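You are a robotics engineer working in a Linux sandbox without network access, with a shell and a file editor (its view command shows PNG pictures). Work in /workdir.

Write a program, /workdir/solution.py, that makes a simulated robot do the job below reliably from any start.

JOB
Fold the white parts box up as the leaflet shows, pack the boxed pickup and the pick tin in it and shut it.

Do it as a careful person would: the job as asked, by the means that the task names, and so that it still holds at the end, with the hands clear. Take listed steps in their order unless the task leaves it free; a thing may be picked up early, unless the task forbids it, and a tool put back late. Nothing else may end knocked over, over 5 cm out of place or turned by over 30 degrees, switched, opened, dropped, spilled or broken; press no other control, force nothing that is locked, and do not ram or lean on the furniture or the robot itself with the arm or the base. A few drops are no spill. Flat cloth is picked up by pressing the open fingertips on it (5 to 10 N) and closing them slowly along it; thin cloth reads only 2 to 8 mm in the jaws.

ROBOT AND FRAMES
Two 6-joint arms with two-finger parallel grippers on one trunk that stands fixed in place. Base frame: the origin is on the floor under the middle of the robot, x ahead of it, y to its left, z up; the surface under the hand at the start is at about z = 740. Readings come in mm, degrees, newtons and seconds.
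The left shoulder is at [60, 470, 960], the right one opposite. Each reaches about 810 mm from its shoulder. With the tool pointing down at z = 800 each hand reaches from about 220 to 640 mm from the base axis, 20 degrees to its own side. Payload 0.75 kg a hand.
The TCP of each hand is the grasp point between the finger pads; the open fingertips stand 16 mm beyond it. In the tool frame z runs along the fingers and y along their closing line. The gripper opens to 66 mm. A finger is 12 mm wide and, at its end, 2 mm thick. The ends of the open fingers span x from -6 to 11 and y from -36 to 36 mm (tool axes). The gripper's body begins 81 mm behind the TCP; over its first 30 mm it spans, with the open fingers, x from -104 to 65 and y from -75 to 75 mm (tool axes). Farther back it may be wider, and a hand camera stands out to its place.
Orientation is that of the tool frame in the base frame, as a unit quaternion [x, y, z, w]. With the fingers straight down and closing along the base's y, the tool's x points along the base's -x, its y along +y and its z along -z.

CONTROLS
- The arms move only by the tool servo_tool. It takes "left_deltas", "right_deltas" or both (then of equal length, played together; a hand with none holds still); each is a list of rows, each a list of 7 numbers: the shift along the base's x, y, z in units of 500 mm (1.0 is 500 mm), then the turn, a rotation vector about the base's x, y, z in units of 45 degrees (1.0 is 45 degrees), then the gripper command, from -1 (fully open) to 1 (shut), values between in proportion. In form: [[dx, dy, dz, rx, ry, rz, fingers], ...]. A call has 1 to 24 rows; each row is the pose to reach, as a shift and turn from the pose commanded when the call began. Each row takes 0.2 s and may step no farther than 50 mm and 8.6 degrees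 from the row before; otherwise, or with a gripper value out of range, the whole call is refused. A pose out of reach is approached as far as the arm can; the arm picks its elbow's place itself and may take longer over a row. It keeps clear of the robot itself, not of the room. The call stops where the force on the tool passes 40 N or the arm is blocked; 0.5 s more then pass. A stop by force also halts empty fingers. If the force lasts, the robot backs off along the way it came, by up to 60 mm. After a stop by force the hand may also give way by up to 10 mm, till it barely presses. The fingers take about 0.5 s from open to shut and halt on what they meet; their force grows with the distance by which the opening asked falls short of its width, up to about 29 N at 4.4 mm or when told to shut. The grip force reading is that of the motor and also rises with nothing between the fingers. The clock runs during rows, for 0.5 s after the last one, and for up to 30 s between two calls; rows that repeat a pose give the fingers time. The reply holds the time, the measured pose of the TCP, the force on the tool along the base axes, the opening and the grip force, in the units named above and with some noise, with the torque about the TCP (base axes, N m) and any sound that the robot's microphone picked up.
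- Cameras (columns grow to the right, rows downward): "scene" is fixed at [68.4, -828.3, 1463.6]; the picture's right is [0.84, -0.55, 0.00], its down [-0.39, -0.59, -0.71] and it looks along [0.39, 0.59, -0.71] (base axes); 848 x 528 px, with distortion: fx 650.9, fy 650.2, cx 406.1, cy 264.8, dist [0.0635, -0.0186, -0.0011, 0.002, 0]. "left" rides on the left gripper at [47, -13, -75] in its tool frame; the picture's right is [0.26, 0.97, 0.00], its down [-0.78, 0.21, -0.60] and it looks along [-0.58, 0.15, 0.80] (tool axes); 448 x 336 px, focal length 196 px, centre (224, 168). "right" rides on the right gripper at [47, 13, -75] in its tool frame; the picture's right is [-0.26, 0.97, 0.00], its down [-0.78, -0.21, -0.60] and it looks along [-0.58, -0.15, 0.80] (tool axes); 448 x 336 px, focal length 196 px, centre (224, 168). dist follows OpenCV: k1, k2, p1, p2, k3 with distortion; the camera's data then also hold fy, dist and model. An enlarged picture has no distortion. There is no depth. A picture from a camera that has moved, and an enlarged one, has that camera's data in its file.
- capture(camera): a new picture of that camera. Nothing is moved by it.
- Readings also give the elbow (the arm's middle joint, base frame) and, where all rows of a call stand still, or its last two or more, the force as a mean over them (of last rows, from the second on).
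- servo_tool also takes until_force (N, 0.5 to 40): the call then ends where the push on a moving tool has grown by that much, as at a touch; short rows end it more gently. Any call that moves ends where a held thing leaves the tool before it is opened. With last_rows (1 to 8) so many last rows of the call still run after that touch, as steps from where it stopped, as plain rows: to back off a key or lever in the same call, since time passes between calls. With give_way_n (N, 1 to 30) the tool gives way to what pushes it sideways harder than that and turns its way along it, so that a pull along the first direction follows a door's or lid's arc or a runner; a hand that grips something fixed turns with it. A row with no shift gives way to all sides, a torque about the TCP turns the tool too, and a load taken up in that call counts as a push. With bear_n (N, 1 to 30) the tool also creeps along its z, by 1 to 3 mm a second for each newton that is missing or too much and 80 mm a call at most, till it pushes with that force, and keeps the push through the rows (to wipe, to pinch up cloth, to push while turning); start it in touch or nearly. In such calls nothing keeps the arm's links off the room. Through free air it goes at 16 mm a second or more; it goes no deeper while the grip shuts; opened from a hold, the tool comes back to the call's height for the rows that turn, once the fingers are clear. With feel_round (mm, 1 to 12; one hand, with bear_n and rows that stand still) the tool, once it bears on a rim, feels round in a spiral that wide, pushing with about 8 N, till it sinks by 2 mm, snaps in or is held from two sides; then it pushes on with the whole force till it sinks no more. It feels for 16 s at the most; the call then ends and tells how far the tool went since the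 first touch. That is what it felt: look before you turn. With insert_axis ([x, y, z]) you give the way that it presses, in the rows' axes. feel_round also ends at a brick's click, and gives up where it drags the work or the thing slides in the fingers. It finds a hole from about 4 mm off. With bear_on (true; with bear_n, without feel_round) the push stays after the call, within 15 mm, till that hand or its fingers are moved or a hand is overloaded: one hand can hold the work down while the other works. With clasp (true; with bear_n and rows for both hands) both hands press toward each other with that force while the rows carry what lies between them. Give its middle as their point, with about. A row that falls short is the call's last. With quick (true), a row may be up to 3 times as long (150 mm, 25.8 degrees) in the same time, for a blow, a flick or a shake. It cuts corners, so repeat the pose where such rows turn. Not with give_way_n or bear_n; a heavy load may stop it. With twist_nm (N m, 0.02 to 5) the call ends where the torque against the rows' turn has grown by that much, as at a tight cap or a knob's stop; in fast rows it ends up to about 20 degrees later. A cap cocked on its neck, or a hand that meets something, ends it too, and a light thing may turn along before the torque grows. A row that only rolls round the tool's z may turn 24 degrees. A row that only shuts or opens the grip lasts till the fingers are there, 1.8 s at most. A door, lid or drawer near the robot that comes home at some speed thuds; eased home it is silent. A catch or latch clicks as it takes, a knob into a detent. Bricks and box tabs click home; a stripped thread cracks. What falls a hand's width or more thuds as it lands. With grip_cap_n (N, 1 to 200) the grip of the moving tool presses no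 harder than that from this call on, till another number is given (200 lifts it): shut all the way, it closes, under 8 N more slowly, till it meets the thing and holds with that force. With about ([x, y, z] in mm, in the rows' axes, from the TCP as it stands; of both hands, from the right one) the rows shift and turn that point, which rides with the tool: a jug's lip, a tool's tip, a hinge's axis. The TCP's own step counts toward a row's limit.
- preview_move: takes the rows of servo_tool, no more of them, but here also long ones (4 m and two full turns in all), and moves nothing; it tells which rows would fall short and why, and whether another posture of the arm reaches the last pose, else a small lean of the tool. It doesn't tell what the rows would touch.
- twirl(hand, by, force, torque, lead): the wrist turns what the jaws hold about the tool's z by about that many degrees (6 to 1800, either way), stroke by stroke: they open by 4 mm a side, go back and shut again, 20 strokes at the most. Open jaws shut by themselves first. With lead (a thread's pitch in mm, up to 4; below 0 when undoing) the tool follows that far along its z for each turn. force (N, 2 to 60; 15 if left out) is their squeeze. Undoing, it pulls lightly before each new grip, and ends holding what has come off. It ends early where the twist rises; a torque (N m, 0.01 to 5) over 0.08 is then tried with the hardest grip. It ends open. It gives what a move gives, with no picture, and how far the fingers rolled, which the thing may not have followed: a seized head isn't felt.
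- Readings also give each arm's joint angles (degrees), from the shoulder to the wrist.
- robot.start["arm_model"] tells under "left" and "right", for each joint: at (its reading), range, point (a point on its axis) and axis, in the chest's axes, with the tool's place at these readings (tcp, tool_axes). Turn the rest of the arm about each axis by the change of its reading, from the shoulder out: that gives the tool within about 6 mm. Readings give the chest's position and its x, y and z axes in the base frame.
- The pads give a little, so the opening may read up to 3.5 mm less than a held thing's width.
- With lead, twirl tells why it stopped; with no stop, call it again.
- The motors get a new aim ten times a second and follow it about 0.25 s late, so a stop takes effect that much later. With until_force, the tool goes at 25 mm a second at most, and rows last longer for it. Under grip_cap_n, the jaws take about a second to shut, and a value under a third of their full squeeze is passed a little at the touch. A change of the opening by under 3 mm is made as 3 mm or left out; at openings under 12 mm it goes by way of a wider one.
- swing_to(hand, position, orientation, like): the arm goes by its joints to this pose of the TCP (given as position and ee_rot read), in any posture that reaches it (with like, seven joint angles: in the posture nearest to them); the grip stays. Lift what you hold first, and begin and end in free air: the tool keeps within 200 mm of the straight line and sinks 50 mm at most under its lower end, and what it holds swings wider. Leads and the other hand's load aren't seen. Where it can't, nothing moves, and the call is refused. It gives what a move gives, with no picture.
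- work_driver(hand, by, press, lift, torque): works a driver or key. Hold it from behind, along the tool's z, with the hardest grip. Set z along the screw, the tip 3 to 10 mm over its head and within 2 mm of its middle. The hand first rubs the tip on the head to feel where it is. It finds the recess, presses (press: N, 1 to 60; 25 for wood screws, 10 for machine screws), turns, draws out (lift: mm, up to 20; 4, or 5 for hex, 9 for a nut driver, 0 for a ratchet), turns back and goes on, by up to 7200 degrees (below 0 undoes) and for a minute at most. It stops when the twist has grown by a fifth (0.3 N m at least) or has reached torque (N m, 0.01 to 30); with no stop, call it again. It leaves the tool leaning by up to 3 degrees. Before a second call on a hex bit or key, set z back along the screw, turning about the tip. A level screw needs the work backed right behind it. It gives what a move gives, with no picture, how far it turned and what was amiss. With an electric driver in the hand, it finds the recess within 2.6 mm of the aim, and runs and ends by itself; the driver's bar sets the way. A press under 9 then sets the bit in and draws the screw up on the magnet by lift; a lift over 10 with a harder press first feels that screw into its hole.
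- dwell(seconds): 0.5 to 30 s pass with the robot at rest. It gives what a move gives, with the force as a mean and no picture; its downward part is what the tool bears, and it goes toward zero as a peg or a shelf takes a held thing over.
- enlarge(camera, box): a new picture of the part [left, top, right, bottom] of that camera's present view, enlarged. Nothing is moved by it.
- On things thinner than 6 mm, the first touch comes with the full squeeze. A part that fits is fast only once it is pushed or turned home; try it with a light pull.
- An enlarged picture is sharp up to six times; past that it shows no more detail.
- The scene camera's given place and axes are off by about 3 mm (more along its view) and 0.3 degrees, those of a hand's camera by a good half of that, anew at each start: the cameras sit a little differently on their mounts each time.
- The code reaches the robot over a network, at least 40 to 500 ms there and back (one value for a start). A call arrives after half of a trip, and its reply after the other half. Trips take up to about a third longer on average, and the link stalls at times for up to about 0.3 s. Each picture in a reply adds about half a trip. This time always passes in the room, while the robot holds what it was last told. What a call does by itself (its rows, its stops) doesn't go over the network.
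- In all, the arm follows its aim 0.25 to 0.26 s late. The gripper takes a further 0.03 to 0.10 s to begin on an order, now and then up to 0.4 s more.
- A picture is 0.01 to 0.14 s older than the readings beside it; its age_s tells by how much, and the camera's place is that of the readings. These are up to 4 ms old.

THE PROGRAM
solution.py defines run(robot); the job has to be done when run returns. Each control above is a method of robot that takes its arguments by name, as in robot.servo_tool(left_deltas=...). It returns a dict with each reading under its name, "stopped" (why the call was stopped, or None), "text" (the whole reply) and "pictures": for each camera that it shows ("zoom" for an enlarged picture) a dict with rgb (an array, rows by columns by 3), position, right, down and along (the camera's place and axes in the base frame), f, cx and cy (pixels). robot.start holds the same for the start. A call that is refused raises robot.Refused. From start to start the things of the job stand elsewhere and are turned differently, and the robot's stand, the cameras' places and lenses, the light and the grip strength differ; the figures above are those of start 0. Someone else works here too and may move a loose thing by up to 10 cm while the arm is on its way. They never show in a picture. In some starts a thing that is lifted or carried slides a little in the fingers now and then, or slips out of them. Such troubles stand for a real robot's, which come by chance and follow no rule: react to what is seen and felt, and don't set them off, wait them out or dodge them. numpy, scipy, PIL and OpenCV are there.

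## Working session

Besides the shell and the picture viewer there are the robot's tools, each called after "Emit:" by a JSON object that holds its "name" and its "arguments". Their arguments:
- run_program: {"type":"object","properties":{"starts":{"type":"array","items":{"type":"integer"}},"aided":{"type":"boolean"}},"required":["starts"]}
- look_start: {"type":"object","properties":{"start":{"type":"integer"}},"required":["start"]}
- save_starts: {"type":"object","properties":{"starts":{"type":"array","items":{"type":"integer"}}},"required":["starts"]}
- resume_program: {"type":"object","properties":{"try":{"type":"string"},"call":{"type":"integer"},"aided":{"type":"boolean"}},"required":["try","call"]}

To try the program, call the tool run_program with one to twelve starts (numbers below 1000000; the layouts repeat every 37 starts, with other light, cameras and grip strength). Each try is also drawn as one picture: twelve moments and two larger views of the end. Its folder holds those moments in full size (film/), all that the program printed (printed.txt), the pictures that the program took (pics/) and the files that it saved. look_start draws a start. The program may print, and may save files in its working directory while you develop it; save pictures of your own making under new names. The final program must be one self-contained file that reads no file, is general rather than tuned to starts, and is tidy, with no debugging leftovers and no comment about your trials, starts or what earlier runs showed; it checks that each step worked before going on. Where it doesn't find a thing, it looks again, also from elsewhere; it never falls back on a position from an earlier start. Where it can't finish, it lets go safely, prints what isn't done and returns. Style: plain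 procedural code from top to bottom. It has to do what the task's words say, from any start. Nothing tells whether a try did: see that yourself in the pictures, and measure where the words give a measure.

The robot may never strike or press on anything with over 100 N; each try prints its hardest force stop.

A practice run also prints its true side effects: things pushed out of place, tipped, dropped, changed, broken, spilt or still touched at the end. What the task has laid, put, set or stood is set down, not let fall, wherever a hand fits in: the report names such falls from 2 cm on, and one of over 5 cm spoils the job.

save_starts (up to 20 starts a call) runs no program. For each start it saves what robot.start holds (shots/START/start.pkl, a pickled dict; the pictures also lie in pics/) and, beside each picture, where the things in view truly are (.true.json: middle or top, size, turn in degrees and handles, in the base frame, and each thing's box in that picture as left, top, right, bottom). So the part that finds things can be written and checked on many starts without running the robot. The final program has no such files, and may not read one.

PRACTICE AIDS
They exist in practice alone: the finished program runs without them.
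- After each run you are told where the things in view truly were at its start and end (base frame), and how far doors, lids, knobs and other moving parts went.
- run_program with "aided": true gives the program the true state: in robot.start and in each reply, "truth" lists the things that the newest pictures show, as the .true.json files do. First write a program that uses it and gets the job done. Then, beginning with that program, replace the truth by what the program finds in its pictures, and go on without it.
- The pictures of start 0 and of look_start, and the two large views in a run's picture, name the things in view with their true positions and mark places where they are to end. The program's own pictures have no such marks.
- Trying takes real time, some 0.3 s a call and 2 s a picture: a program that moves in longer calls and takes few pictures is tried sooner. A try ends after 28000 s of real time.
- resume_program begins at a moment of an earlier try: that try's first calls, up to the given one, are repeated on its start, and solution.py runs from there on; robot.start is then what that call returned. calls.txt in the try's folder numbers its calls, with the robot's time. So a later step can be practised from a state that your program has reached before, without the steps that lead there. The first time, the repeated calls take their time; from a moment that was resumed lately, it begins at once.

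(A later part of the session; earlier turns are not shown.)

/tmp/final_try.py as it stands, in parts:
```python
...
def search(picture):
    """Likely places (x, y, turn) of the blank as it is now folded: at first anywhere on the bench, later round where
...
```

View /workdir/runs/077_start32/film.png

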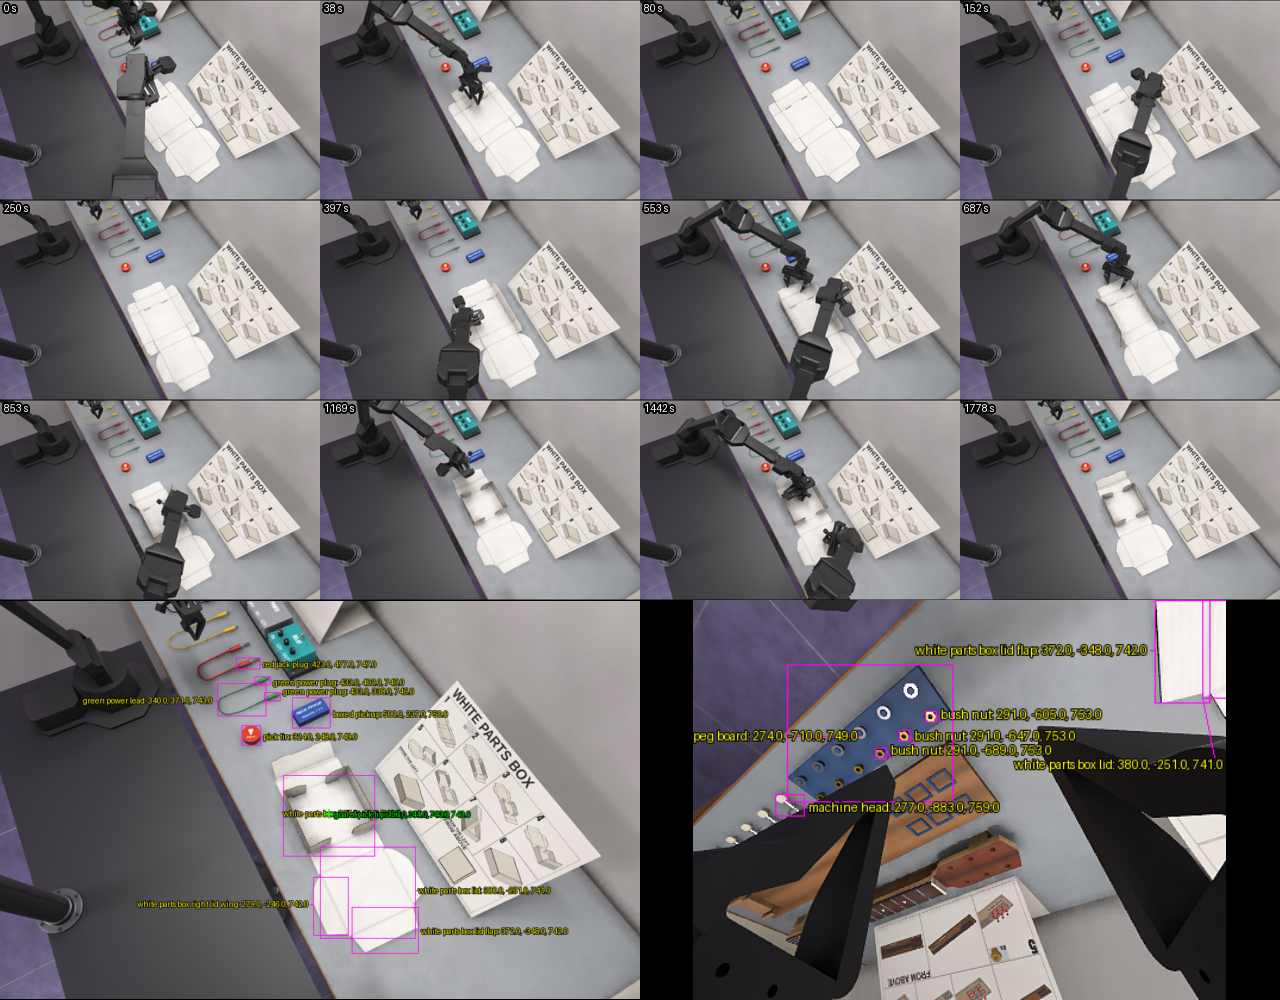

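View /workdir/runs/077_start34/film.png

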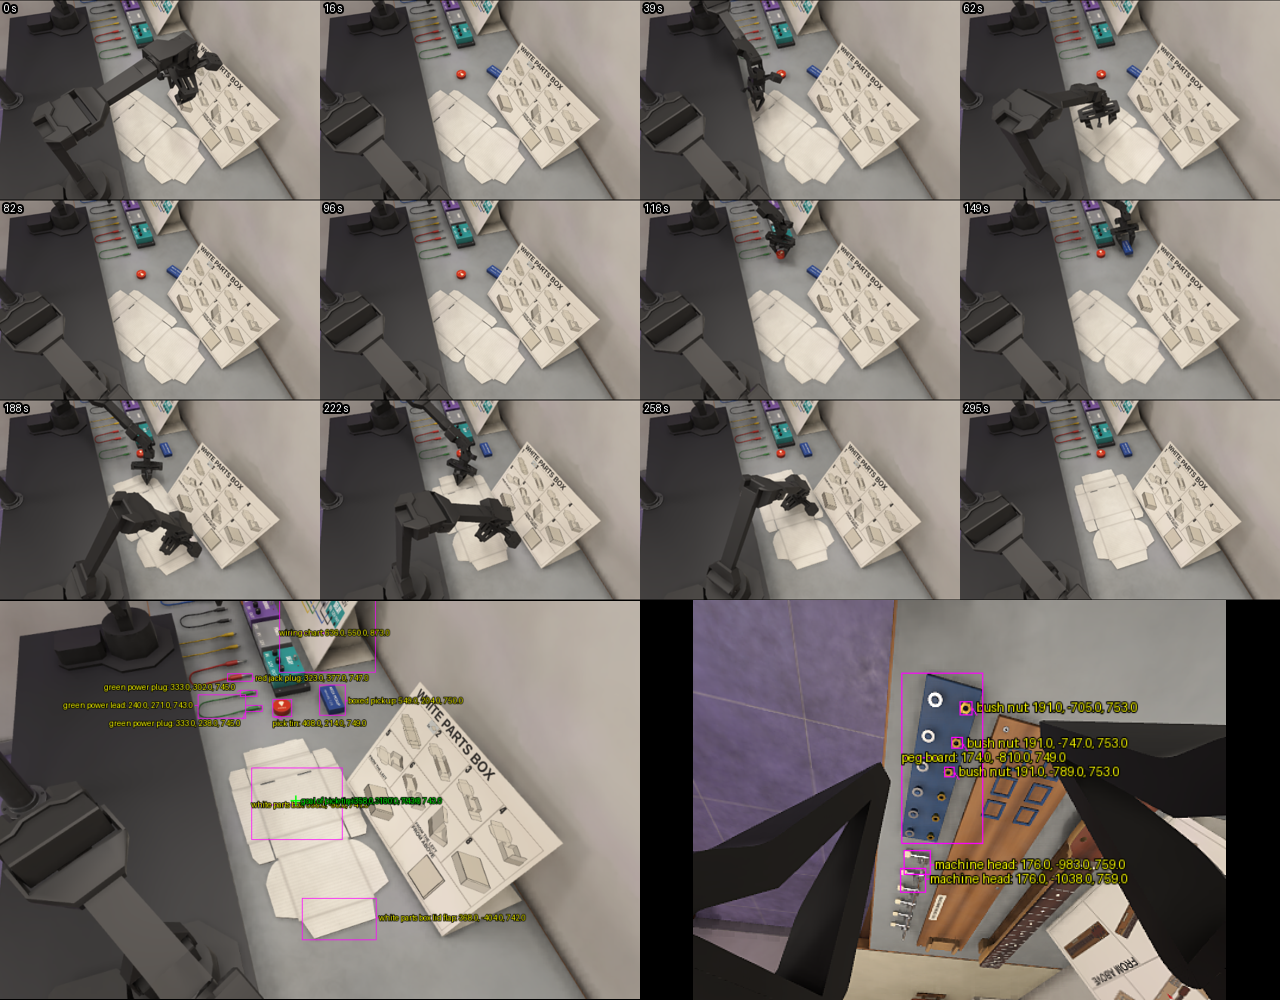

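View /workdir/runs/077_start60/film.png

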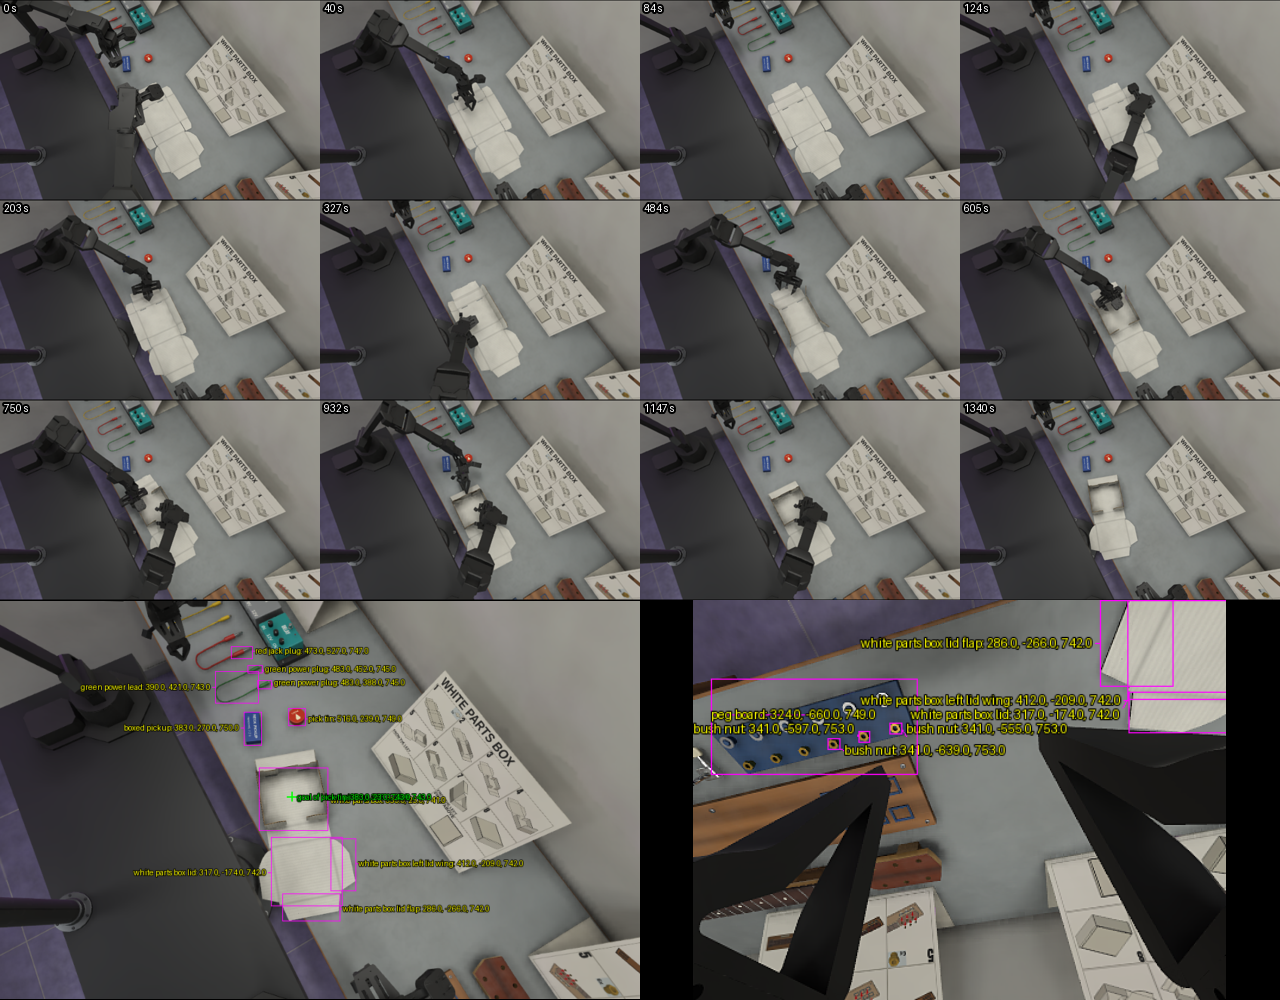

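```bash
cd /workdir; cat src/b_see.py
```

```text
# ---------------------------------------------------------------- seeing the blank
# One Kalman filter holds the blank's place, its creases, each arm's joint and camera errors and
# the scene camera's error. Pictures correct it through the blank's cut edges.

PLACE = np.arange(3)
FOLD = {name: 3 + i for i, name in enumerate(CREASES)}
ERRORS = {'left': np.arange(17, 29), 'right': np.arange(29, 41), 'scene': np.arange(41, 47)}
JITTER = np.arange(47, 53)
ARM_SPREAD = [1.2, .5, .5, 3, 3, 3] + [2] * 3 + [.2] * 3
MEAN = np.zeros(53)
COVARIANCE = np.diag(np.square([30, 30, 5] + [.05] * 14 + ARM_SPREAD * 2 + [4] * 3 + [.3] * 3 + [1] * 6))


def expect(index, value, spread):
    """Forget what was known about some of the filter's values."""
    index = np.atleast_1d(index)
    if value is not None:
        MEAN[index] = value
    COVARIANCE[index, :] = COVARIANCE[:, index] = 0
    COVARIANCE[index, index] = np.square(spread)


def angle(crease):
    return MEAN[FOLD[crease]]


def frames_with(**folds):
    """The panels' frames with some creases at other angles than now."""
    return panel_frames([folds.get(crease, angle(crease)) for crease in CREASES])


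def box_pose(x=MEAN):
    return np.array([x[0], x[1], BENCH]), turn(0, 0, x[2])


def in_box(points):
    origin, axes = box_pose()
    return (np.asarray(points, float) - origin) @ axes


def camera_axes(picture):
    return np.array(picture['position'], float), np.array([picture[k] for k in ('right', 'down', 'along')], float).T


def camera_pose(picture, x=MEAN):
    """True place and axes of a picture's camera, in the base frame."""
    camera = picture['camera']
    error = x[ERRORS[camera]]
    if camera == 'scene':
        eye, R = camera_axes(picture)
        return eye + error[:3], turn(error[3:]) @ R
    p, R = forward(camera, picture['joints'] + error[:6])[:2]
    place, axes = NOW['mount'][camera]
    return p + R @ (place + error[6:9]), R @ turn(error[9:]) @ axes


def pixels(picture, seen):
    """Pixels of points given in the camera's axes."""
    depth = np.maximum(seen[..., 2], 1e-3)
    x, y = seen[..., 0] / depth, seen[..., 1] / depth
    if picture.get('dist') is not None:
        k1, k2, p1, p2, k3 = picture['dist']
        r2 = np.minimum(x * x + y * y, 2)
        gain = 1 + r2 * (k1 + r2 * (k2 + r2 * k3))
        x, y = x * gain + 2 * p1 * x * y + p2 * (r2 + 2 * x * x), y * gain + p1 * (r2 + 2 * y * y) + 2 * p2 * x * y
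    return np.stack([picture['cx'] - .5 + picture['f'] * x,
                     picture['cy'] - .5 + picture.get('fy', picture['f']) * y], -1)


def project(picture, points):
    eye, R = camera_pose(picture)
    return pixels(picture, (points - eye) @ R)


def sample(image, xy):
    xy = np.asarray(xy, np.float32)
    rows = xy.reshape(-1, xy.shape[-2], 2)
    return cv2.remap(image, rows[..., 0], rows[..., 1], cv2.INTER_LINEAR).reshape(xy.shape[:-1] + image.shape[2:])


def behind_robot(picture):
    """Mask of the pixels that the arms cover, by their joint angles."""
    mask, (eye, R) = np.zeros(picture['grey'].shape, np.uint8), camera_pose(picture)
    ball = np.array([unit(way) for way in itertools.product((-1, 0, 1), repeat=3) if any(way)])
    for hand in HANDS:
        middles, radii = arm_balls(hand, picture['camera'] == hand)
        for seen in (middles[:, None] + radii[:, None, None] * ball - eye) @ R:
            if (seen[:, 2] > .2 * np.linalg.norm(seen, axis=1)).all():
                cv2.fillConvexPoly(mask, cv2.convexHull(np.int32(pixels(picture, seen))), 1)
    return mask


def prepare(picture, camera):
    """Add the joint readings, a grey image and masks of what the dark robot leaves free."""
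    picture = dict(picture, camera=camera)
    if camera != 'scene':
        (eye, R), (place, axes) = camera_axes(picture), NOW['mount'][camera]
        picture['joints'] = inverse(camera, eye - R @ axes.T @ place, R @ axes.T)
    rgb = np.asarray(picture['rgb'], np.float32)
    white = np.percentile(rgb.min(2), 95)
    picture['grey'] = cv2.GaussianBlur(rgb.min(2), (0, 0), .7) / white
    dark = cv2.morphologyEx(np.uint8(rgb.max(2) < .3 * white), cv2.MORPH_OPEN, np.ones((9, 9), np.uint8))
    dark |= behind_robot(picture) & (cv2.blur(rgb.max(2), (5, 5)) < .5 * white)
    for name, size in (('free', 9), ('open', 1)):
        picture[name] = np.pad(1 - np.float32(cv2.dilate(dark, np.ones((size, size), np.uint8)))[2:-2, 2:-2], 2)
    return picture


def photo(camera, middle=None, half=0):
    """A picture; of the scene camera, enlarged round a point if one is given."""
    if middle is None:
        reply = NOW['robot'].capture(camera=camera)
        note(reply)  # DEV
        return prepare(reply['pictures'][camera], camera)
    corners = project(NOW['overview'], middle + half * np.array([(a, b, 0) for a in (-1, 1) for b in (-1, 1)]))
    centre, size = corners.mean(0), np.array(NOW['overview']['grey'].shape[::-1])
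    extent = size * min(1, (np.ptp(corners, axis=0) / size).max())
    corner = np.clip(centre - extent / 2, 0, size - extent)
    reply = NOW['robot'].enlarge(camera='scene', box=[int(v) for v in np.r_[corner, corner + extent]])
    note(reply)  # DEV
    return prepare(reply['pictures']['zoom'], 'scene')


def view_of(picture, x):
    """The camera's place and axes in the box frame, and the panels' frames, by the values x."""
    (eye, R), (origin, axes) = camera_pose(picture, x), box_pose(x)
    return (eye - origin) @ axes + x[JITTER[:3]], turn(x[JITTER[3:]]) @ axes.T @ R, panel_frames(x[3:17])


def edge_points(eye, frames):
    """The edge points on the faces that look at the eye, with tangent, outward and face normal."""
    place, along, out, face = np.zeros((4,) + EDGE_PLACE.shape)
    for name, (R, shift) in frames.items():
        own = EDGES_OF[name]
        place[own], face[own] = EDGE_PLACE[own] @ R.T + shift, R[:, 2]
        along[own], out[own] = EDGE_ALONG[own] @ R.T, EDGE_OUT[own] @ R.T
    face *= np.sign(((eye - place) * face).sum(1))[:, None]
    return place + HALF_CARD * face, along, out, face


def outlined(eye, frames):
    """The numbers of the edge points that stand out from an eye: cut edges and far-folded creases that nothing hides."""
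    place, _, _, face = edge_points(eye, frames)
    beyond, inner = np.zeros((2,) + place.shape)
    for name, (R, _) in frames.items():
        beyond[EDGES_TO[name]] = inner[EDGES_OF[name]] = R[:, 2]
    corner = ((face * inner).sum(1) < 0) & ((beyond * inner).sum(1) < .4) & (((eye - place) * beyond).sum(1) > 0)
    shown = np.nonzero(EDGE_CUT | corner)[0]
    for name, (R, shift) in frames.items():
        a, e = (place[shown] - shift) @ R, (eye - shift) @ R
        part = a[:, 2] / (a[:, 2] - e[2] + 1e-9)
        normal, distance = OUTLINES[name]
        outside = ((a[:, :2] + part[:, None] * (e - a)[:, :2]) @ normal.T - distance).max(1)
        shown = shown[(part <= 0) | (part >= 1) | (outside > 2.5) | (EDGE_PANEL[shown] == name) | (EDGE_BEYOND[shown] == name)]
    return shown


def edges_in_view(picture, x, panels):
    """Of some panels' edge points that should show: the numbers, pixels and outward image normals,
    how wide the cut looks beside each, and whether its face looks up into the light."""
    eye, R, frames = view_of(picture, x)
    shown = outlined(eye, frames)
    shown = shown[np.isin(EDGE_PANEL[shown], panels)]
    place, along, out, face = [column[shown] for column in edge_points(eye, frames)]
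    seen = (place - eye) @ R
    at, distance = pixels(picture, seen), np.linalg.norm(seen, axis=1)
    normal = (pixels(picture, seen + along @ R) - at)[:, ::-1] * [1, -1]
    cut_shows = ((eye - place) * out).sum(1) > .2 * distance
    normal *= np.sign((normal * (pixels(picture, seen + (out - cut_shows[:, None] * face) @ R) - at)).sum(1))[:, None]
    normal /= np.linalg.norm(normal, axis=1)[:, None] + 1e-9
    width = ((pixels(picture, seen - 2 * HALF_CARD * face @ R) - at) * normal).sum(1).clip(0, 12) * EDGE_CUT[shown]
    facing = cut_shows & EDGE_CUT[shown] | (((eye - place) * face).sum(1) > np.where(EDGE_CUT[shown], .06, .2) * distance)
    free = sample(picture['free'], np.clip(np.vstack([at, (0, 0)]), -9, 9999)[None])[0, :-1] > .99
    return [column[(seen[:, 2] > 15) & facing & free] for column in (shown, at, normal, width, face[:, 2] > .8)]


def contrast(picture, edges, offsets):
    """How much an edge shows at some offsets along each point's normal. The grey falls from a face
    to its cut; beyond the cut of a shaded face it may rise again."""
    _, at, normal, width, lit = edges
    along = normal[:, None, ::-1] * [1, -1]

    def fall(line):
        inside, outside = [sum(sample(picture['grey'], line + s * normal[:, None] + k * along) for k in (-1, 0, 1)) / 3
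                           for s in (-1, 1)]
        return (inside - outside) * (sample(picture['free'], line) > .99), inside

    line = at[:, None] + np.asarray(offsets)[:, None] * normal[:, None]
    (drop, inside), (beyond, _) = fall(line), fall(line + width[:, None, None] * normal[:, None])
    return np.where(lit[:, None], drop * (inside > .45), drop.clip(0) - beyond.clip(None, 0))


def match(picture, edges, reach):
    """Offset of the nearest clear edge along each normal, and whether there is one."""
    offsets = np.arange(-reach - .5, reach + .6, .5)
    shows = contrast(picture, edges, offsets)
    before, middle, after = shows[:, :-2], shows[:, 1:-1], shows[:, 2:]
    peak = (middle >= before) & (middle > after) & (middle > .045) & (before > 0) & (after > 0)
    score = peak * np.minimum(middle, .15) * np.exp(-.7 * (offsets[1:-1] / reach) ** 2)
    best = np.arange(len(shows)), score.argmax(1)
    shift = .25 * (before - after)[best] / np.minimum((before - 2 * middle + after)[best], -1e-6)
    return offsets[1:-1][best[1]] + shift, score[best] > 0


def fit_edges(picture, start, panels, reach):
    """Iterated Kalman update from the values start; gives values, covariance and what matched."""
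    used = np.r_[PLACE, 3:17, ERRORS[picture['camera']], JITTER]
    prior = np.linalg.inv(COVARIANCE)
    x = start.copy()
    for reach in [r for r in (18, 12, 8, 5, 3, 2) if r <= reach]:
        edges = edges_in_view(picture, x, panels)
        shown, at, normal = edges[:3]
        if len(shown) < 10:
            return start, COVARIANCE.copy(), shown, np.zeros(len(shown), bool)
        offset, found = match(picture, edges, reach)
        J = np.zeros((len(shown), len(x)))
        for i in used:
            eye, R, frames = view_of(picture, x + .05 * np.eye(len(x))[i])
            J[:, i] = ((pixels(picture, (edge_points(eye, frames)[0][shown] - eye) @ R) - at) * normal).sum(1) / .05
        step, scale = np.zeros(len(x)), max(reach / 4, .5)
        for _ in range(8):
            weight = found / (1 + ((offset - J @ step) / scale) ** 2) ** 2 / (4 * scale ** 2)
            covariance = np.linalg.inv(prior + J.T @ (J * weight[:, None]))
            step = covariance @ (J.T @ (weight * offset) - prior @ (x - MEAN))
        x += step
        good = found & (np.abs(offset - J @ step) < 1.2)
    return x, covariance, shown, good


def support(picture, x, panels, width):
    """By how much the edge points of some panels that lie near an edge outweigh those that do not."""
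    edges, offsets = edges_in_view(picture, x, panels), np.arange(-width, width + 1.)
    near = (contrast(picture, edges, offsets) if len(edges[0]) else np.zeros((0, len(offsets)))).clip(0, .15)
    return ((near * (1 - .3 * (offsets / width) ** 2)).max(1) - .05).sum()


def scan(pictures, panels, choices, width):
    """The filter's values with all combinations of some choices (index: values), the best supported first."""
    tries = [MEAN.copy() for _ in itertools.product(*choices.values())]
    for x, values in zip(tries, itertools.product(*choices.values())):
        x[list(choices)] = values
    return sorted(tries, key=lambda x: .01 * np.abs(x - MEAN).sum() - sum(support(p, x, panels, width) for p in pictures))


def update(picture, panels, moved):
    """Correct the filter by some panels in a picture; False, with nothing changed, if they do not fit it."""
    camera, starts = picture['camera'], [MEAN]
    expect(JITTER, 0, [.3] * 3 + [.02] * 3 if camera == 'scene' else [.4] * 3 + [.12] * 3)
    wrist = ERRORS[camera][3:6]
    if camera != 'scene' and COVARIANCE[wrist[0], wrist[0]] > 2:
        starts = scan([picture], panels, dict(zip(wrist, [range(-8, 9, 2)] * 2 + [(-5, 0, 5)])), 5)[:4]
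    elif moved > 3:
        steps = np.arange(-round(moved / 2.5), round(moved / 2.5) + 1) * 5.
        starts += scan([picture], panels, {0: MEAN[0] + steps, 1: MEAN[1] + steps}, 4)[:2]
    x, covariance, shown, good = max((fit_edges(picture, start, panels, 12 if moved else 5) for start in starts),
                                     key=lambda fit: fit[3].sum())
    show_fit(picture, x, shown, good, moved)  # DEV
    fits = good.sum() >= max(30, .45 * len(shown))
    if fits:
        MEAN[:], COVARIANCE[:] = x, covariance
    return fits


def carried_by(crease):
    """A crease's panel and all panels that hang on it."""
    return [crease] + [name for child in CREASES if PANELS[child][0] == crease for name in carried_by(child)]


def sure_panels(unsure):
    return [name for name in PANELS if not any(name in carried_by(crease) for crease in unsure)]


def look(pictures, moved=1., unsure=None):
    """Correct the filter by some pictures; False if the blank fits none of them.
    The blank may have moved by some mm, and unsure gives the least and most that some creases may be at."""
    unsure = unsure or {}
    keep_look(pictures, moved, unsure)  # DEV
    drift = np.r_[moved, moved, moved / 3, [.4] * 14, ([.03] * 6 + [0] * 6) * 2, [0] * 12]
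    COVARIANCE[:] += np.diag(np.square(drift))
    fits = False
    for picture in pictures:
        fits |= update(picture, sure_panels(unsure), min(moved, 3) if fits else moved)
    if fits and unsure:
        for crease in sorted(unsure, key=CREASES.index):
            below = [other for other in carried_by(crease)[1:] if other in unsure]
            own = [name for name in carried_by(crease) if 'side' not in crease or name not in below]
            if below and 'side' not in crease:
                pair = {FOLD[name]: np.arange(unsure[name][0], unsure[name][1] + 1, 4.) for name in (crease, below[0])}
                MEAN[:] = scan(pictures, own, pair, 4)[0]
            x = scan(pictures, own, {FOLD[crease]: np.arange(unsure[crease][0], unsure[crease][1] + 1, 2.)}, 3)[0]
            expect(FOLD[crease], x[FOLD[crease]], 5)
        for picture in pictures:
            update(picture, list(PANELS), 0)
    done_look(fits, unsure)  # DEV
    return fits
```

```bash
cd /workdir; echo 32; ls runs/077_start32/pics/*.png | sed 's/.*\///; s/.png//' | awk -F_ '$1>430' | tr '\n' ' '; echo; echo 60; ls runs/077_start60/pics/*.png | sed 's/.*\///; s/.png//' | awk -F_ '$1>380' | tr '\n' ' '; cat dev/sheet.py; cat runs/077_start32/pics/500_*.json 2>/dev/null | head -c 600
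```

```text
32
431_right 439_right 441_zoom 447_right 454_zoom 456_right 461_left 467_left 470_zoom 472_left 480_left 482_zoom 487_right 495_zoom 497_right 502_left 508_left 509_zoom 511_left 520_left 521_zoom 529_left 536_left 540_zoom 543_left 550_left 553_zoom 556_left 564_left 567_zoom 569_left 574_right 583_zoom 587_left 594_left 597_zoom 600_left 607_left 611_zoom 612_zoom 614_left 619_right 628_zoom 630_right 635_left 648_left 649_zoom 651_left 663_left 664_zoom 666_left 678_left 679_zoom 681_left 694_left 695_zoom 697_left 709_left 710_zoom 716_zoom 718_left 723_right 733_zoom 735_right 740_left 752_left 753_zoom 755_left 767_left 768_zoom 770_left 783_left 784_zoom 786_left 798_left 799_zoom 801_left 813_left 814_zoom 820_zoom 823_left 828_right 837_zoom 839_right 844_left 856_left 857_zoom 859_left 871_left 872_zoom 875_left 887_left 888_zoom 890_left 902_left 903_zoom 905_left 917_left 918_zoom 
60
381_left 389_left 391_zoom 393_right 400_zoom 403_left 411_left 414_zoom 417_left 425_left 428_zoom 430_right 435_left 436_zoom 449_left 450_zoom 463_left 464_zoom 478_left 479_zoom 481_left 506_left 507_zoom 517_left 518_zoom 533_zoom 535_left 540_right 549_zoom 551_right 557_left 593_zoom 594_scene 595_zoom 597_left 602_right 610_zoom 612_right 617_left import sys,glob
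from PIL import Image, ImageDraw
def sheet(files,cols,w,out='/tmp/m0.png'):
    ims=[Image.open(f).convert('RGB') for f in files]
    ims=[i.resize((w,int(i.height*w/i.width)),Image.LANCZOS) for i in ims]
    h=max(i.height for i in ims); rows=(len(ims)+cols-1)//cols
    im=Image.new('RGB',(w*cols,h*rows))
    for k,(i,f) in enumerate(zip(ims,files)):
        ImageDraw.Draw(i).text((4,4),f.split('/')[-1],fill=(255,255,0)); im.paste(i,((k%cols)*w,(k//cols)*h))
    im.save(out)
if __name__=='__main__': sheet(sys.argv[3:],int(sys.argv[1]),int(sys.argv[2]))
```

Emit:
{"name": "save_starts", "arguments": {"starts": [20,21,22,23,24,25,26,27,28,29,30,31,32,33,34,35,36,67]}}

```text
shots/20: start.pkl, pics/000_scene.true.json, pics/000_right.true.json, pics/000_left.true.json
shots/21: start.pkl, pics/000_scene.true.json, pics/000_right.true.json, pics/000_left.true.json
shots/22: start.pkl, pics/000_scene.true.json, pics/000_right.true.json, pics/000_left.true.json
shots/23: start.pkl, pics/000_scene.true.json, pics/000_right.true.json, pics/000_left.true.json
shots/24: start.pkl, pics/000_scene.true.json, pics/000_right.true.json, pics/000_left.true.json
shots/25: start.pkl, pics/000_scene.true.json, pics/000_right.true.json, pics/000_left.true.json
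shots/26: start.pkl, pics/000_scene.true.json, pics/000_right.true.json, pics/000_left.true.json
shots/27: start.pkl, pics/000_scene.true.json, pics/000_right.true.json, pics/000_left.true.json
shots/28: start.pkl, pics/000_scene.true.json, pics/000_right.true.json, pics/000_left.true.json
shots/29: start.pkl, pics/000_scene.true.json, pics/000_right.true.json, pics/000_left.true.json
shots/30: start.pkl, pics/000_scene.true.json, pics/000_right.true.json, pics/000_left.true.json
shots/31: start.pkl, pics/000_scene.true.json, pics/000_right.true.json, pics/000_left.true.json
shots/32: start.pkl, pics/000_scene.true.json, pics/000_right.true.json, pics/000_left.true.json
shots/33: start.pkl, pics/000_scene.true.json, pics/000_right.true.json, pics/000_left.true.json
shots/34: start.pkl, pics/000_scene.true.json, pics/000_right.true.json, pics/000_left.true.json
shots/35: start.pkl, pics/000_scene.true.json, pics/000_right.true.json, pics/000_left.true.json
shots/36: start.pkl, pics/000_scene.true.json, pics/000_right.true.json, pics/000_left.true.json
shots/67: start.pkl, pics/000_scene.true.json, pics/000_right.true.json, pics/000_left.true.json
```

```bash
cd /workdir/runs/077_start32/pics; python3 /workdir/dev/sheet.py 4 400 502_left.png 508_left.png 509_zoom.png 520_left.png 521_zoom.png 536_left.png 540_zoom.png 550_left.png 553_zoom.png 564_left.png 567_zoom.png 594_left.png 597_zoom.png 607_left.png 611_zoom.png 648_left.png
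```

```text
(no output)
```

View /tmp/m0.png

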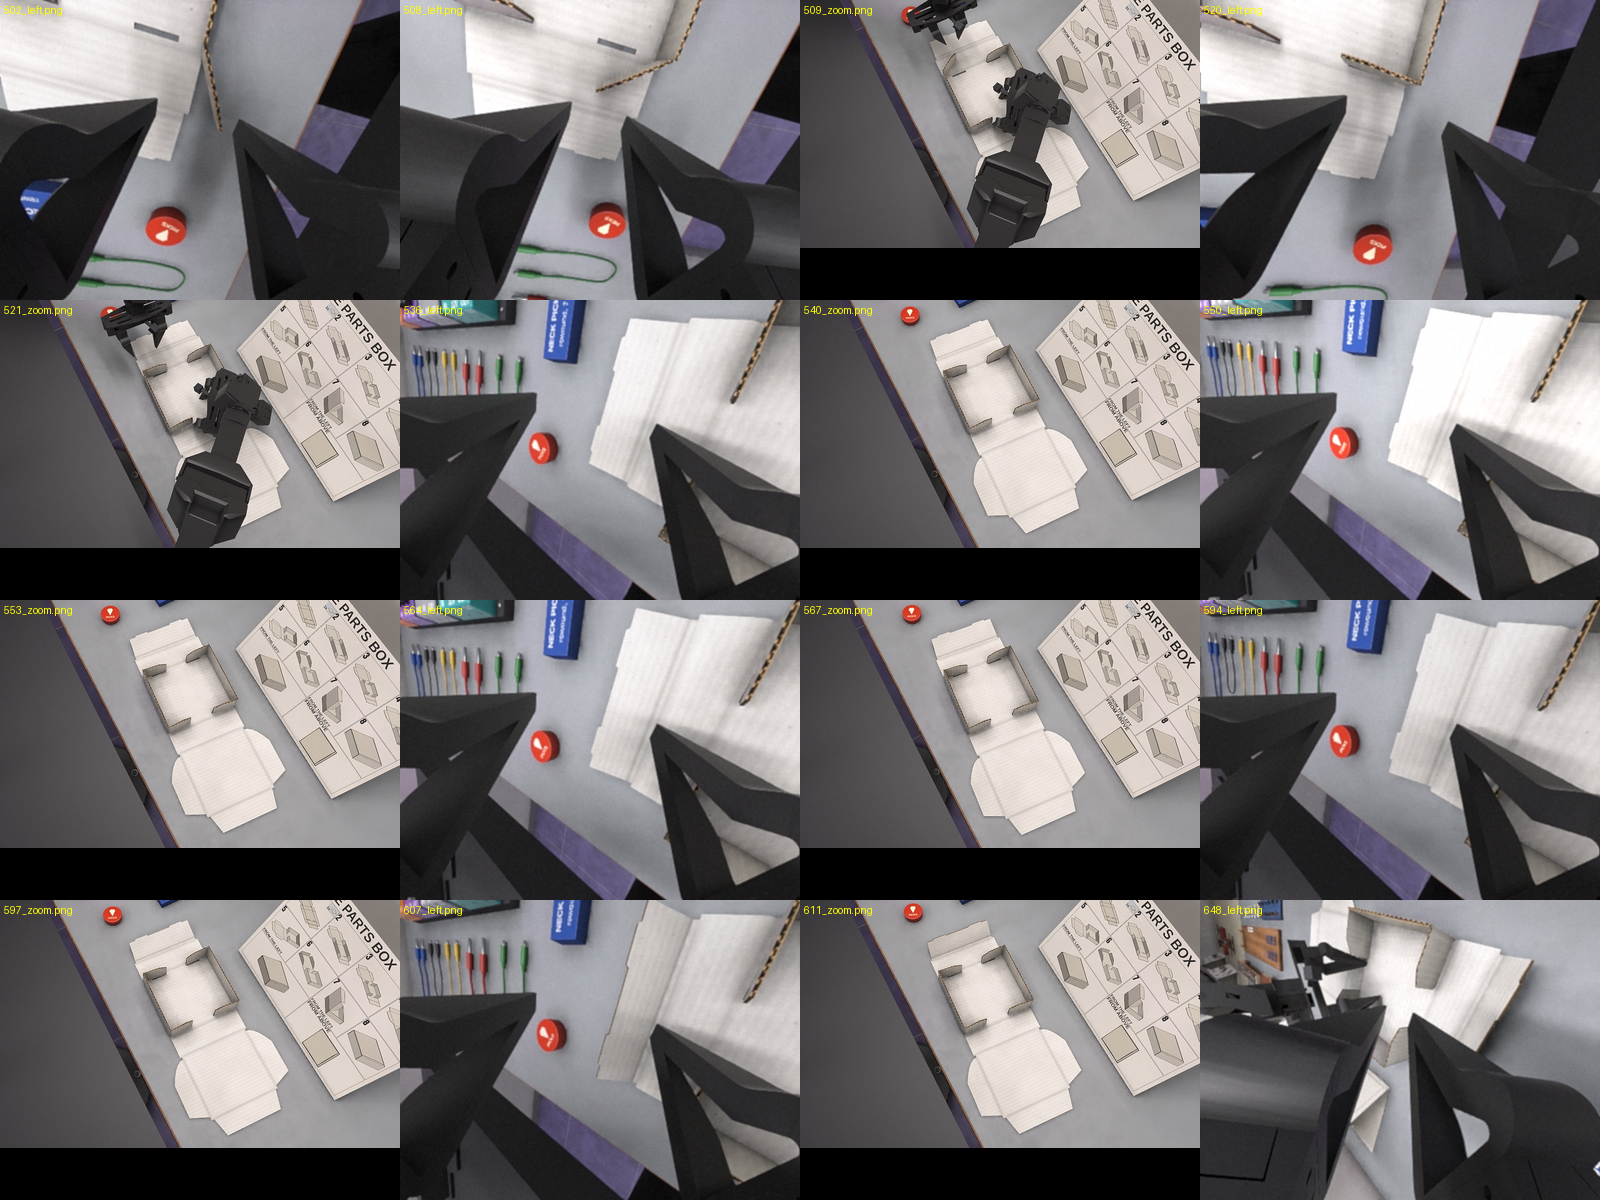

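```bash
cd /workdir/runs/077_start60/pics; python3 /workdir/dev/sheet.py 4 400 411_left.png 425_left.png 428_zoom.png 435_left.png 449_left.png 450_zoom.png 463_left.png 464_zoom.png 478_left.png 479_zoom.png 481_left.png 506_left.png 507_zoom.png 517_left.png 533_zoom.png 557_left.png; awk '$1>=430 && $1<=560 {printf "%s:%s%s ", $1,$2,($4=="servo_tool"?"":substr($4,1,1))}' ../calls.txt
```

```text
430:1011.6 431:1013.6 432:1015.2 433:1016.8 434:1018.9 435:1021.2 436:1022.4 437:1024.0 438:1025.9 439:1027.9 440:1029.7 441:1031.5 442:1033.3 443:1035.1 444:1036.9 445:1038.9 446:1040.9 447:1042.9 448:1045.0 449:1046.6 450:1048.4 451:1052.0 452:1052.3c 453:1052.9e 454:1055.0 455:1056.7 456:1058.5 457:1060.5 458:1062.5 459:1064.5 460:1066.5 461:1068.5 462:1070.5 463:1070.9c 464:1071.5e 465:1073.6 466:1075.3 467:1076.9 468:1078.9 469:1080.9 470:1082.9 471:1085.0 472:1086.8 473:1088.4 474:1090.8 475:1094.8 476:1097.0 477:1101.0 478:1101.3e 479:1109.9 480:1110.2c 481:1112.3 482:1114.0 483:1115.6 484:1118.8 485:1119.1c 486:1121.3 487:1122.9 488:1124.7 489:1126.5 490:1128.1 491:1133.7 492:1135.1 493:1139.2 494:1139.5e 495:1144.4 496:1144.7c 497:1146.9 498:1148.5 499:1150.7 500:1154.3 501:1154.7c 502:1157.1 503:1159.3 504:1160.7 505:1162.1 506:1163.5 507:1165.5 508:1167.7 509:1169.1 510:1171.1 511:1173.0 512:1174.6 513:1175.9 514:1177.7 515:1179.5 516:1181.3 517:1183.1 518:1184.9 519:1187.0 520:1189.0 521:1191.0 522:1193.0 523:1194.6 524:1196.8 525:1199.3 526:1200.8 527:1202.2 528:1203.2 529:1206.2 530:1207.9 531:1210.1 532:1214.1 533:1216.3 534:1221.2 535:1222.6 536:1222.9e 537:1224.2c 538:1229.6e 539:1234.1 540:1234.4c 541:1236.7 542:1238.3 543:1240.0 544:1243.0 545:1243.3c 546:1245.5 547:1247.1 548:1248.7 549:1253.8 550:1255.4 551:1260.6 552:1264.6 553:1264.9e 554:1269.9 555:1270.2c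 556:1272.4 557:1274.0 558:1276.0 559:1279.7 560:1280.0c 
```

View /tmp/m0.png

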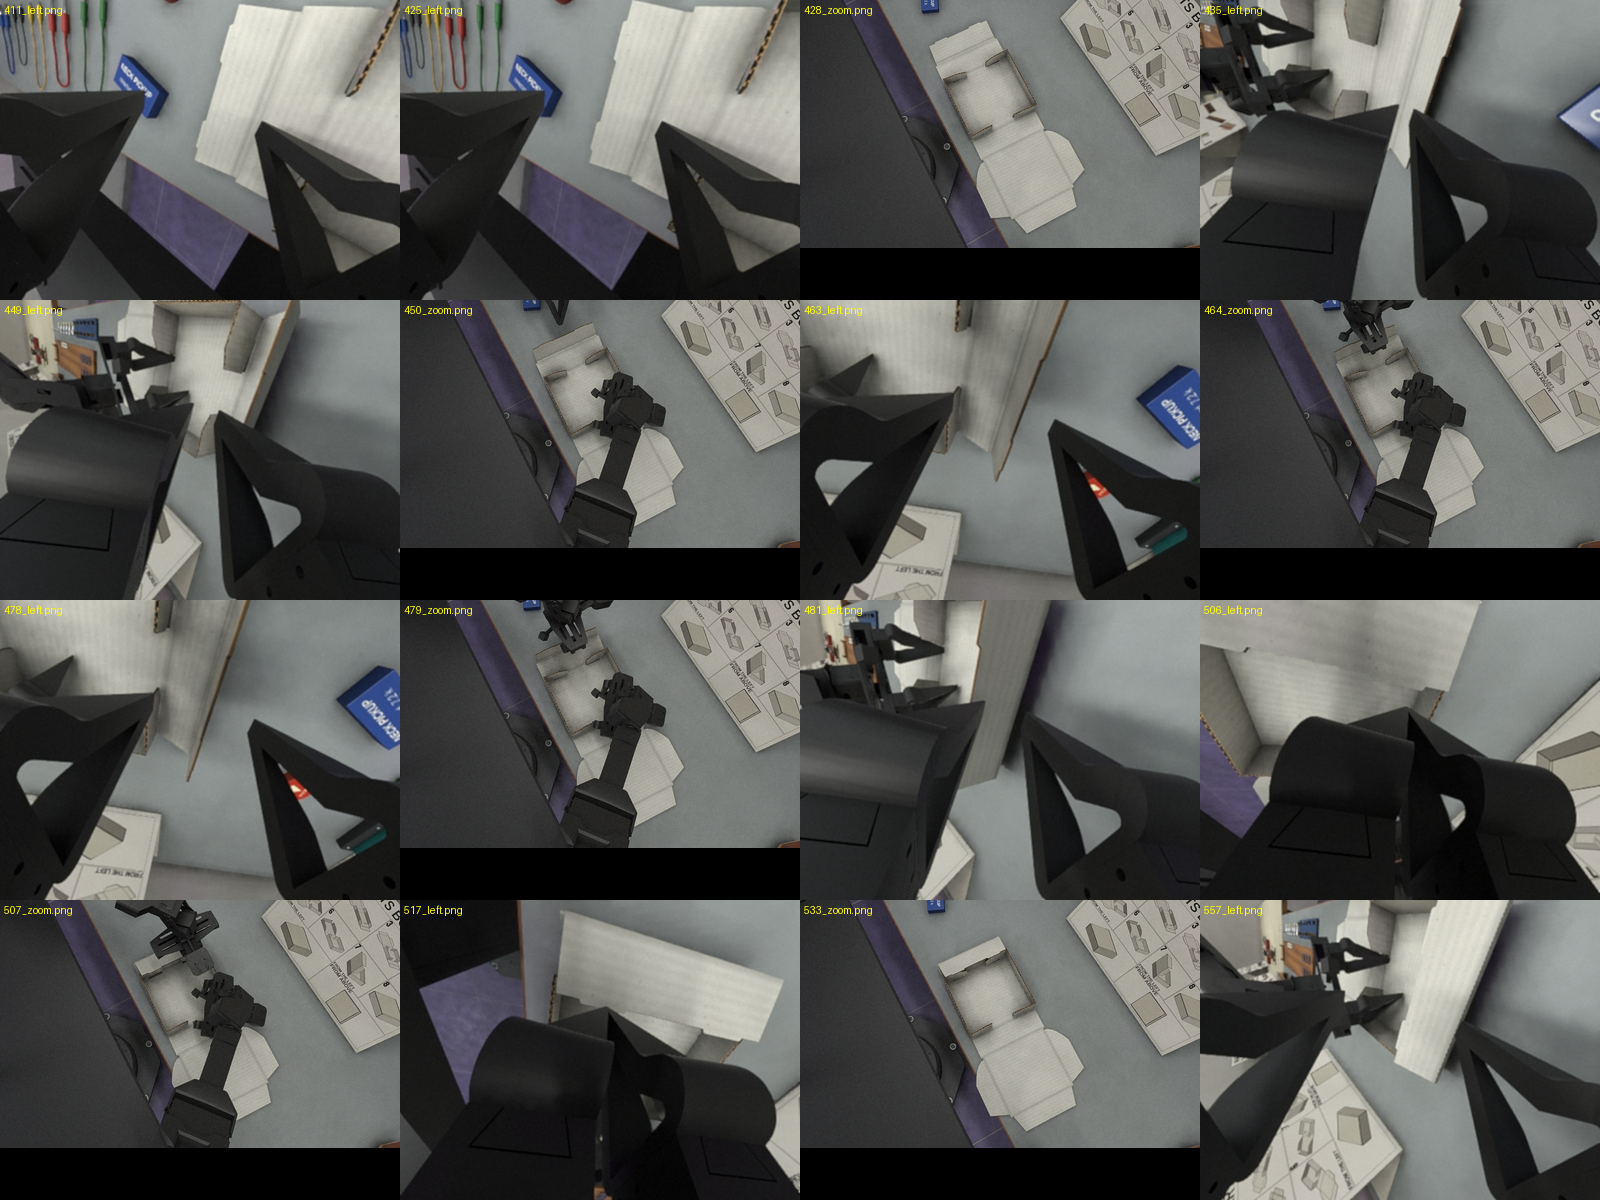

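```bash
cd /workdir; python3 - <<'E'
import glob,re
for f in sorted(glob.glob('runs/06[58]_*/log.txt')+glob.glob('runs/076*/log.txt')+glob.glob('runs/06[12]_*/log.txt')):
    L=open(f).read().split('\n')
    try: a=next(i for i,l in enumerate(L) if l.startswith('STEP close_front')); b=next(i for i,l in enumerate(L) if l.startswith('CHECKPOINT curled')); c=next(i for i,l in enumerate(L) if l.startswith('CHECKPOINT broken'))
    except StopIteration: continue
    cur=[re.search(r'I=(-?\d+)~\d+\((-?\d+)\)',l).groups() for l in L[a:b] if 'look' in l and re.search(r'I=(-?\d+)~\d+\((-?\d+)\)',l)]
    rest=[' '.join(re.findall(r'[FTI]=-?\d+~\d+\(-?\d+\)',l)) for l in L[b:c] if 'look' in l and re.search(r' F=-?\d+~',l)]
    T=[int(x) for l in L[b:c] if l.startswith('    .') for x in re.findall(r' T=(-?\d+)',l.split('|')[1])]
    I=[int(x) for l in L[b:c] if l.startswith('    .') for x in re.findall(r' I=(-?\d+)',l.split('|')[1])]
    print(f.split('/')[1][0:3],f.split('start')[1].split('/')[0],' '.join(f'{p}/{q}' for p,q in cur),'|',re.sub(r'~\d+','',' ; '.join(rest)),'| Tmax',max(T or [0]),'Imax',max(I or [0]))
E
```

```text
062 111 9/13 | F=42(41) T=10(5) I=9(17) ; F=40(42) T=34(30) | Tmax 61 Imax 36
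062 42 3/10 3/10 8/19 8/19 8/19 8/19 | F=42(40) T=14(1) I=3(21) ; F=40(41) T=41(31) I=4(15) | Tmax 62 Imax 41
062 45 5/14 5/14 9/23 | F=36(35) T=14(3) I=10(25) ; F=34(35) T=35(25) I=10(21) | Tmax 53 Imax 48
062 47 8/16 8/16 7/23 | F=39(38) T=13(1) I=9(25) ; F=39(38) T=35(27) I=9(20) | Tmax 56 Imax 45
062 50 4/11 4/11 5/17 | F=43(40) T=14(4) I=-1(19) ; F=47(40) T=30(31) I=0(14) ; F=37(40) T=48(34) I=2(14) | Tmax 68 Imax 38
062 55 6/12 5/12 10/20 | F=39(42) T=14(1) I=13(22) ; F=41(42) T=31(26) I=12(16) | Tmax 55 Imax 44
062 56 4/11 4/11 4/18 | F=42(40) T=14(1) I=2(20) ; F=40(40) T=40(28) I=1(16) ; F=44(40) T=42(36) I=2(15) | Tmax 72 Imax 42
062 75 6/11 6/11 11/20 | F=40(41) T=14(3) I=11(21) ; F=40(41) T=32(27) I=10(16) | Tmax 56 Imax 42
062 83 7/13 7/13 11/21 | F=37(39) T=14(1) I=12(23) ; F=37(39) T=39(33) I=12(17) | Tmax 66 Imax 44
062 86 9/16 | F=42(40) T=9(1) I=5(19) ; F=37(40) T=40(26) I=5(17) | Tmax 54 Imax 38
062 88 8/11 7/14 7/14 | F=38(40) T=13(6) I=12(18) ; F=39(40) T=30(30) | Tmax 61 Imax 37
062 91 -2/8 -2/8 11/19 | F=43(41) T=10(1) I=7(21) ; F=41(41) T=36(30) I=8(15) | Tmax 61 Imax 41
065 113 7/13 6/13 9/21 | F=36(40) T=14(1) I=13(22) ; F=38(40) T=31(24) I=11(18) | Tmax 52 Imax 44
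065 114 3/8 3/8 3/13 3/13 3/13 7/15 | F=44(42) T=14(6) I=3(18) ; F=43(42) T=38(29) I=2(14) ; F=43(42) T=39(32) I=2(13) ; F=37(42) T=50(33) I=1(13) | Tmax 66 Imax 37
065 115 4/10 4/10 8/19 | F=41(40) T=15(1) I=5(21) ; F=38(41) T=44(31) I=5(15) | Tmax 64 Imax 41
065 117 9/15 | F=42(41) T=9(4) I=12(19) ; F=39(42) T=33(26) | Tmax 56 Imax 38
065 118 7/13 8/13 11/20 | F=37(39) T=13(3) I=13(22) ; F=38(39) T=31(27) | Tmax 57 Imax 42
065 120 5/10 5/10 9/17 | F=41(40) T=14(3) I=4(20) ; F=37(40) T=45(32) I=3(14) | Tmax 65 Imax 40
065 122 10/15 | F=41(41) T=9(4) I=12(19) ; F=38(41) T=35(28) | Tmax 59 Imax 39
065 123 2/8 2/8 5/17 | F=43(41) T=14(1) I=-1(20) ; F=42(41) T=42(30) I=-1(14) ; F=39(41) T=49(32) I=-2(14) | Tmax 64 Imax 40
065 125 8/14 7/14 12/22 | F=40(39) T=14(1) I=7(23) ; F=37(39) T=37(24) I=7(19) | Tmax 50 Imax 44
065 126 5/11 5/11 8/19 | F=40(40) T=15(1) I=5(21) ; F=37(40) T=40(26) I=6(16) | Tmax 56 Imax 41
065 127 5/12 5/12 9/20 | F=35(41) T=14(1) I=17(22) ; F=37(41) T=40(30) I=10(16) | Tmax 61 Imax 44
065 129 5/13 6/13 9/20 | F=38(40) T=13(1) I=11(22) ; F=39(40) T=34(30) | Tmax 61 Imax 44
068 148 3/13 4/13 5/22 | F=37(36) T=14(1) I=7(23) ; F=40(37) T=34(28) I=6(18) ; F=40(37) T=37(33) I=7(17) | Tmax 67 Imax 44
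068 149 6/13 6/13 6/22 | F=39(39) T=13(1) I=10(24) ; F=37(39) T=35(26) I=10(18) | Tmax 56 Imax 42
068 150 4/12 5/12 13/24 | F=37(36) T=14(1) I=9(26) ; F=32(36) T=41(27) I=10(21) | Tmax 57 Imax 52
068 152 9/15 9/15 15/25 15/25 | F=33(38) T=14(1) I=19(26) ; F=34(38) T=38(27) I=12(19) | Tmax 57 Imax 50
068 153 7/14 7/14 12/23 | F=40(38) T=14(1) I=5(24) ; F=39(38) T=34(22) I=5(20) ; F=40(38) T=34(26) I=6(18) ; F=40(38) T=38(31) I=6(18) | Tmax 64 Imax 47
068 155 7/12 6/12 8/18 | F=41(40) T=15(2) I=4(20) ; F=38(41) T=43(31) I=4(15) | Tmax 62 Imax 41
068 156 6/12 6/12 11/24 | F=37(38) T=14(1) I=14(25) ; F=39(38) T=32(26) I=14(20) | Tmax 56 Imax 47
068 158 7/15 7/15 12/26 | F=39(37) T=15(1) I=7(27) ; F=35(37) T=32(11) I=8(27) ; F=36(37) T=37(24) I=8(20) | Tmax 53 Imax 53
068 161 3/9 3/9 10/19 | F=39(40) T=14(3) I=10(21) ; F=39(40) T=25(16) I=11(21) ; F=40(40) T=25(18) I=12(21) ; F=39(40) T=30(23) I=13(21) | Tmax 50 Imax 42
068 164 5/11 5/11 9/19 | F=38(39) T=14(3) I=8(21) ; F=37(40) T=41(33) I=8(15) | Tmax 66 Imax 42
068 165 3/12 3/12 2/21 3/21 5/26 | F=35(34) T=14(1) I=11(27) ; F=35(34) T=34(25) I=11(22) | Tmax 54 Imax 51
068 167 3/10 4/10 11/22 | F=38(38) T=13(1) I=10(23) ; F=38(39) T=35(28) I=10(18) | Tmax 59 Imax 47
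076 30 3/9 3/9 7/18 7/18 | F=44(41) T=14(3) I=1(20) ; F=44(42) T=37(32) I=3(15) ; F=39(42) T=50(36) I=4(15) | Tmax 73 Imax 40
```

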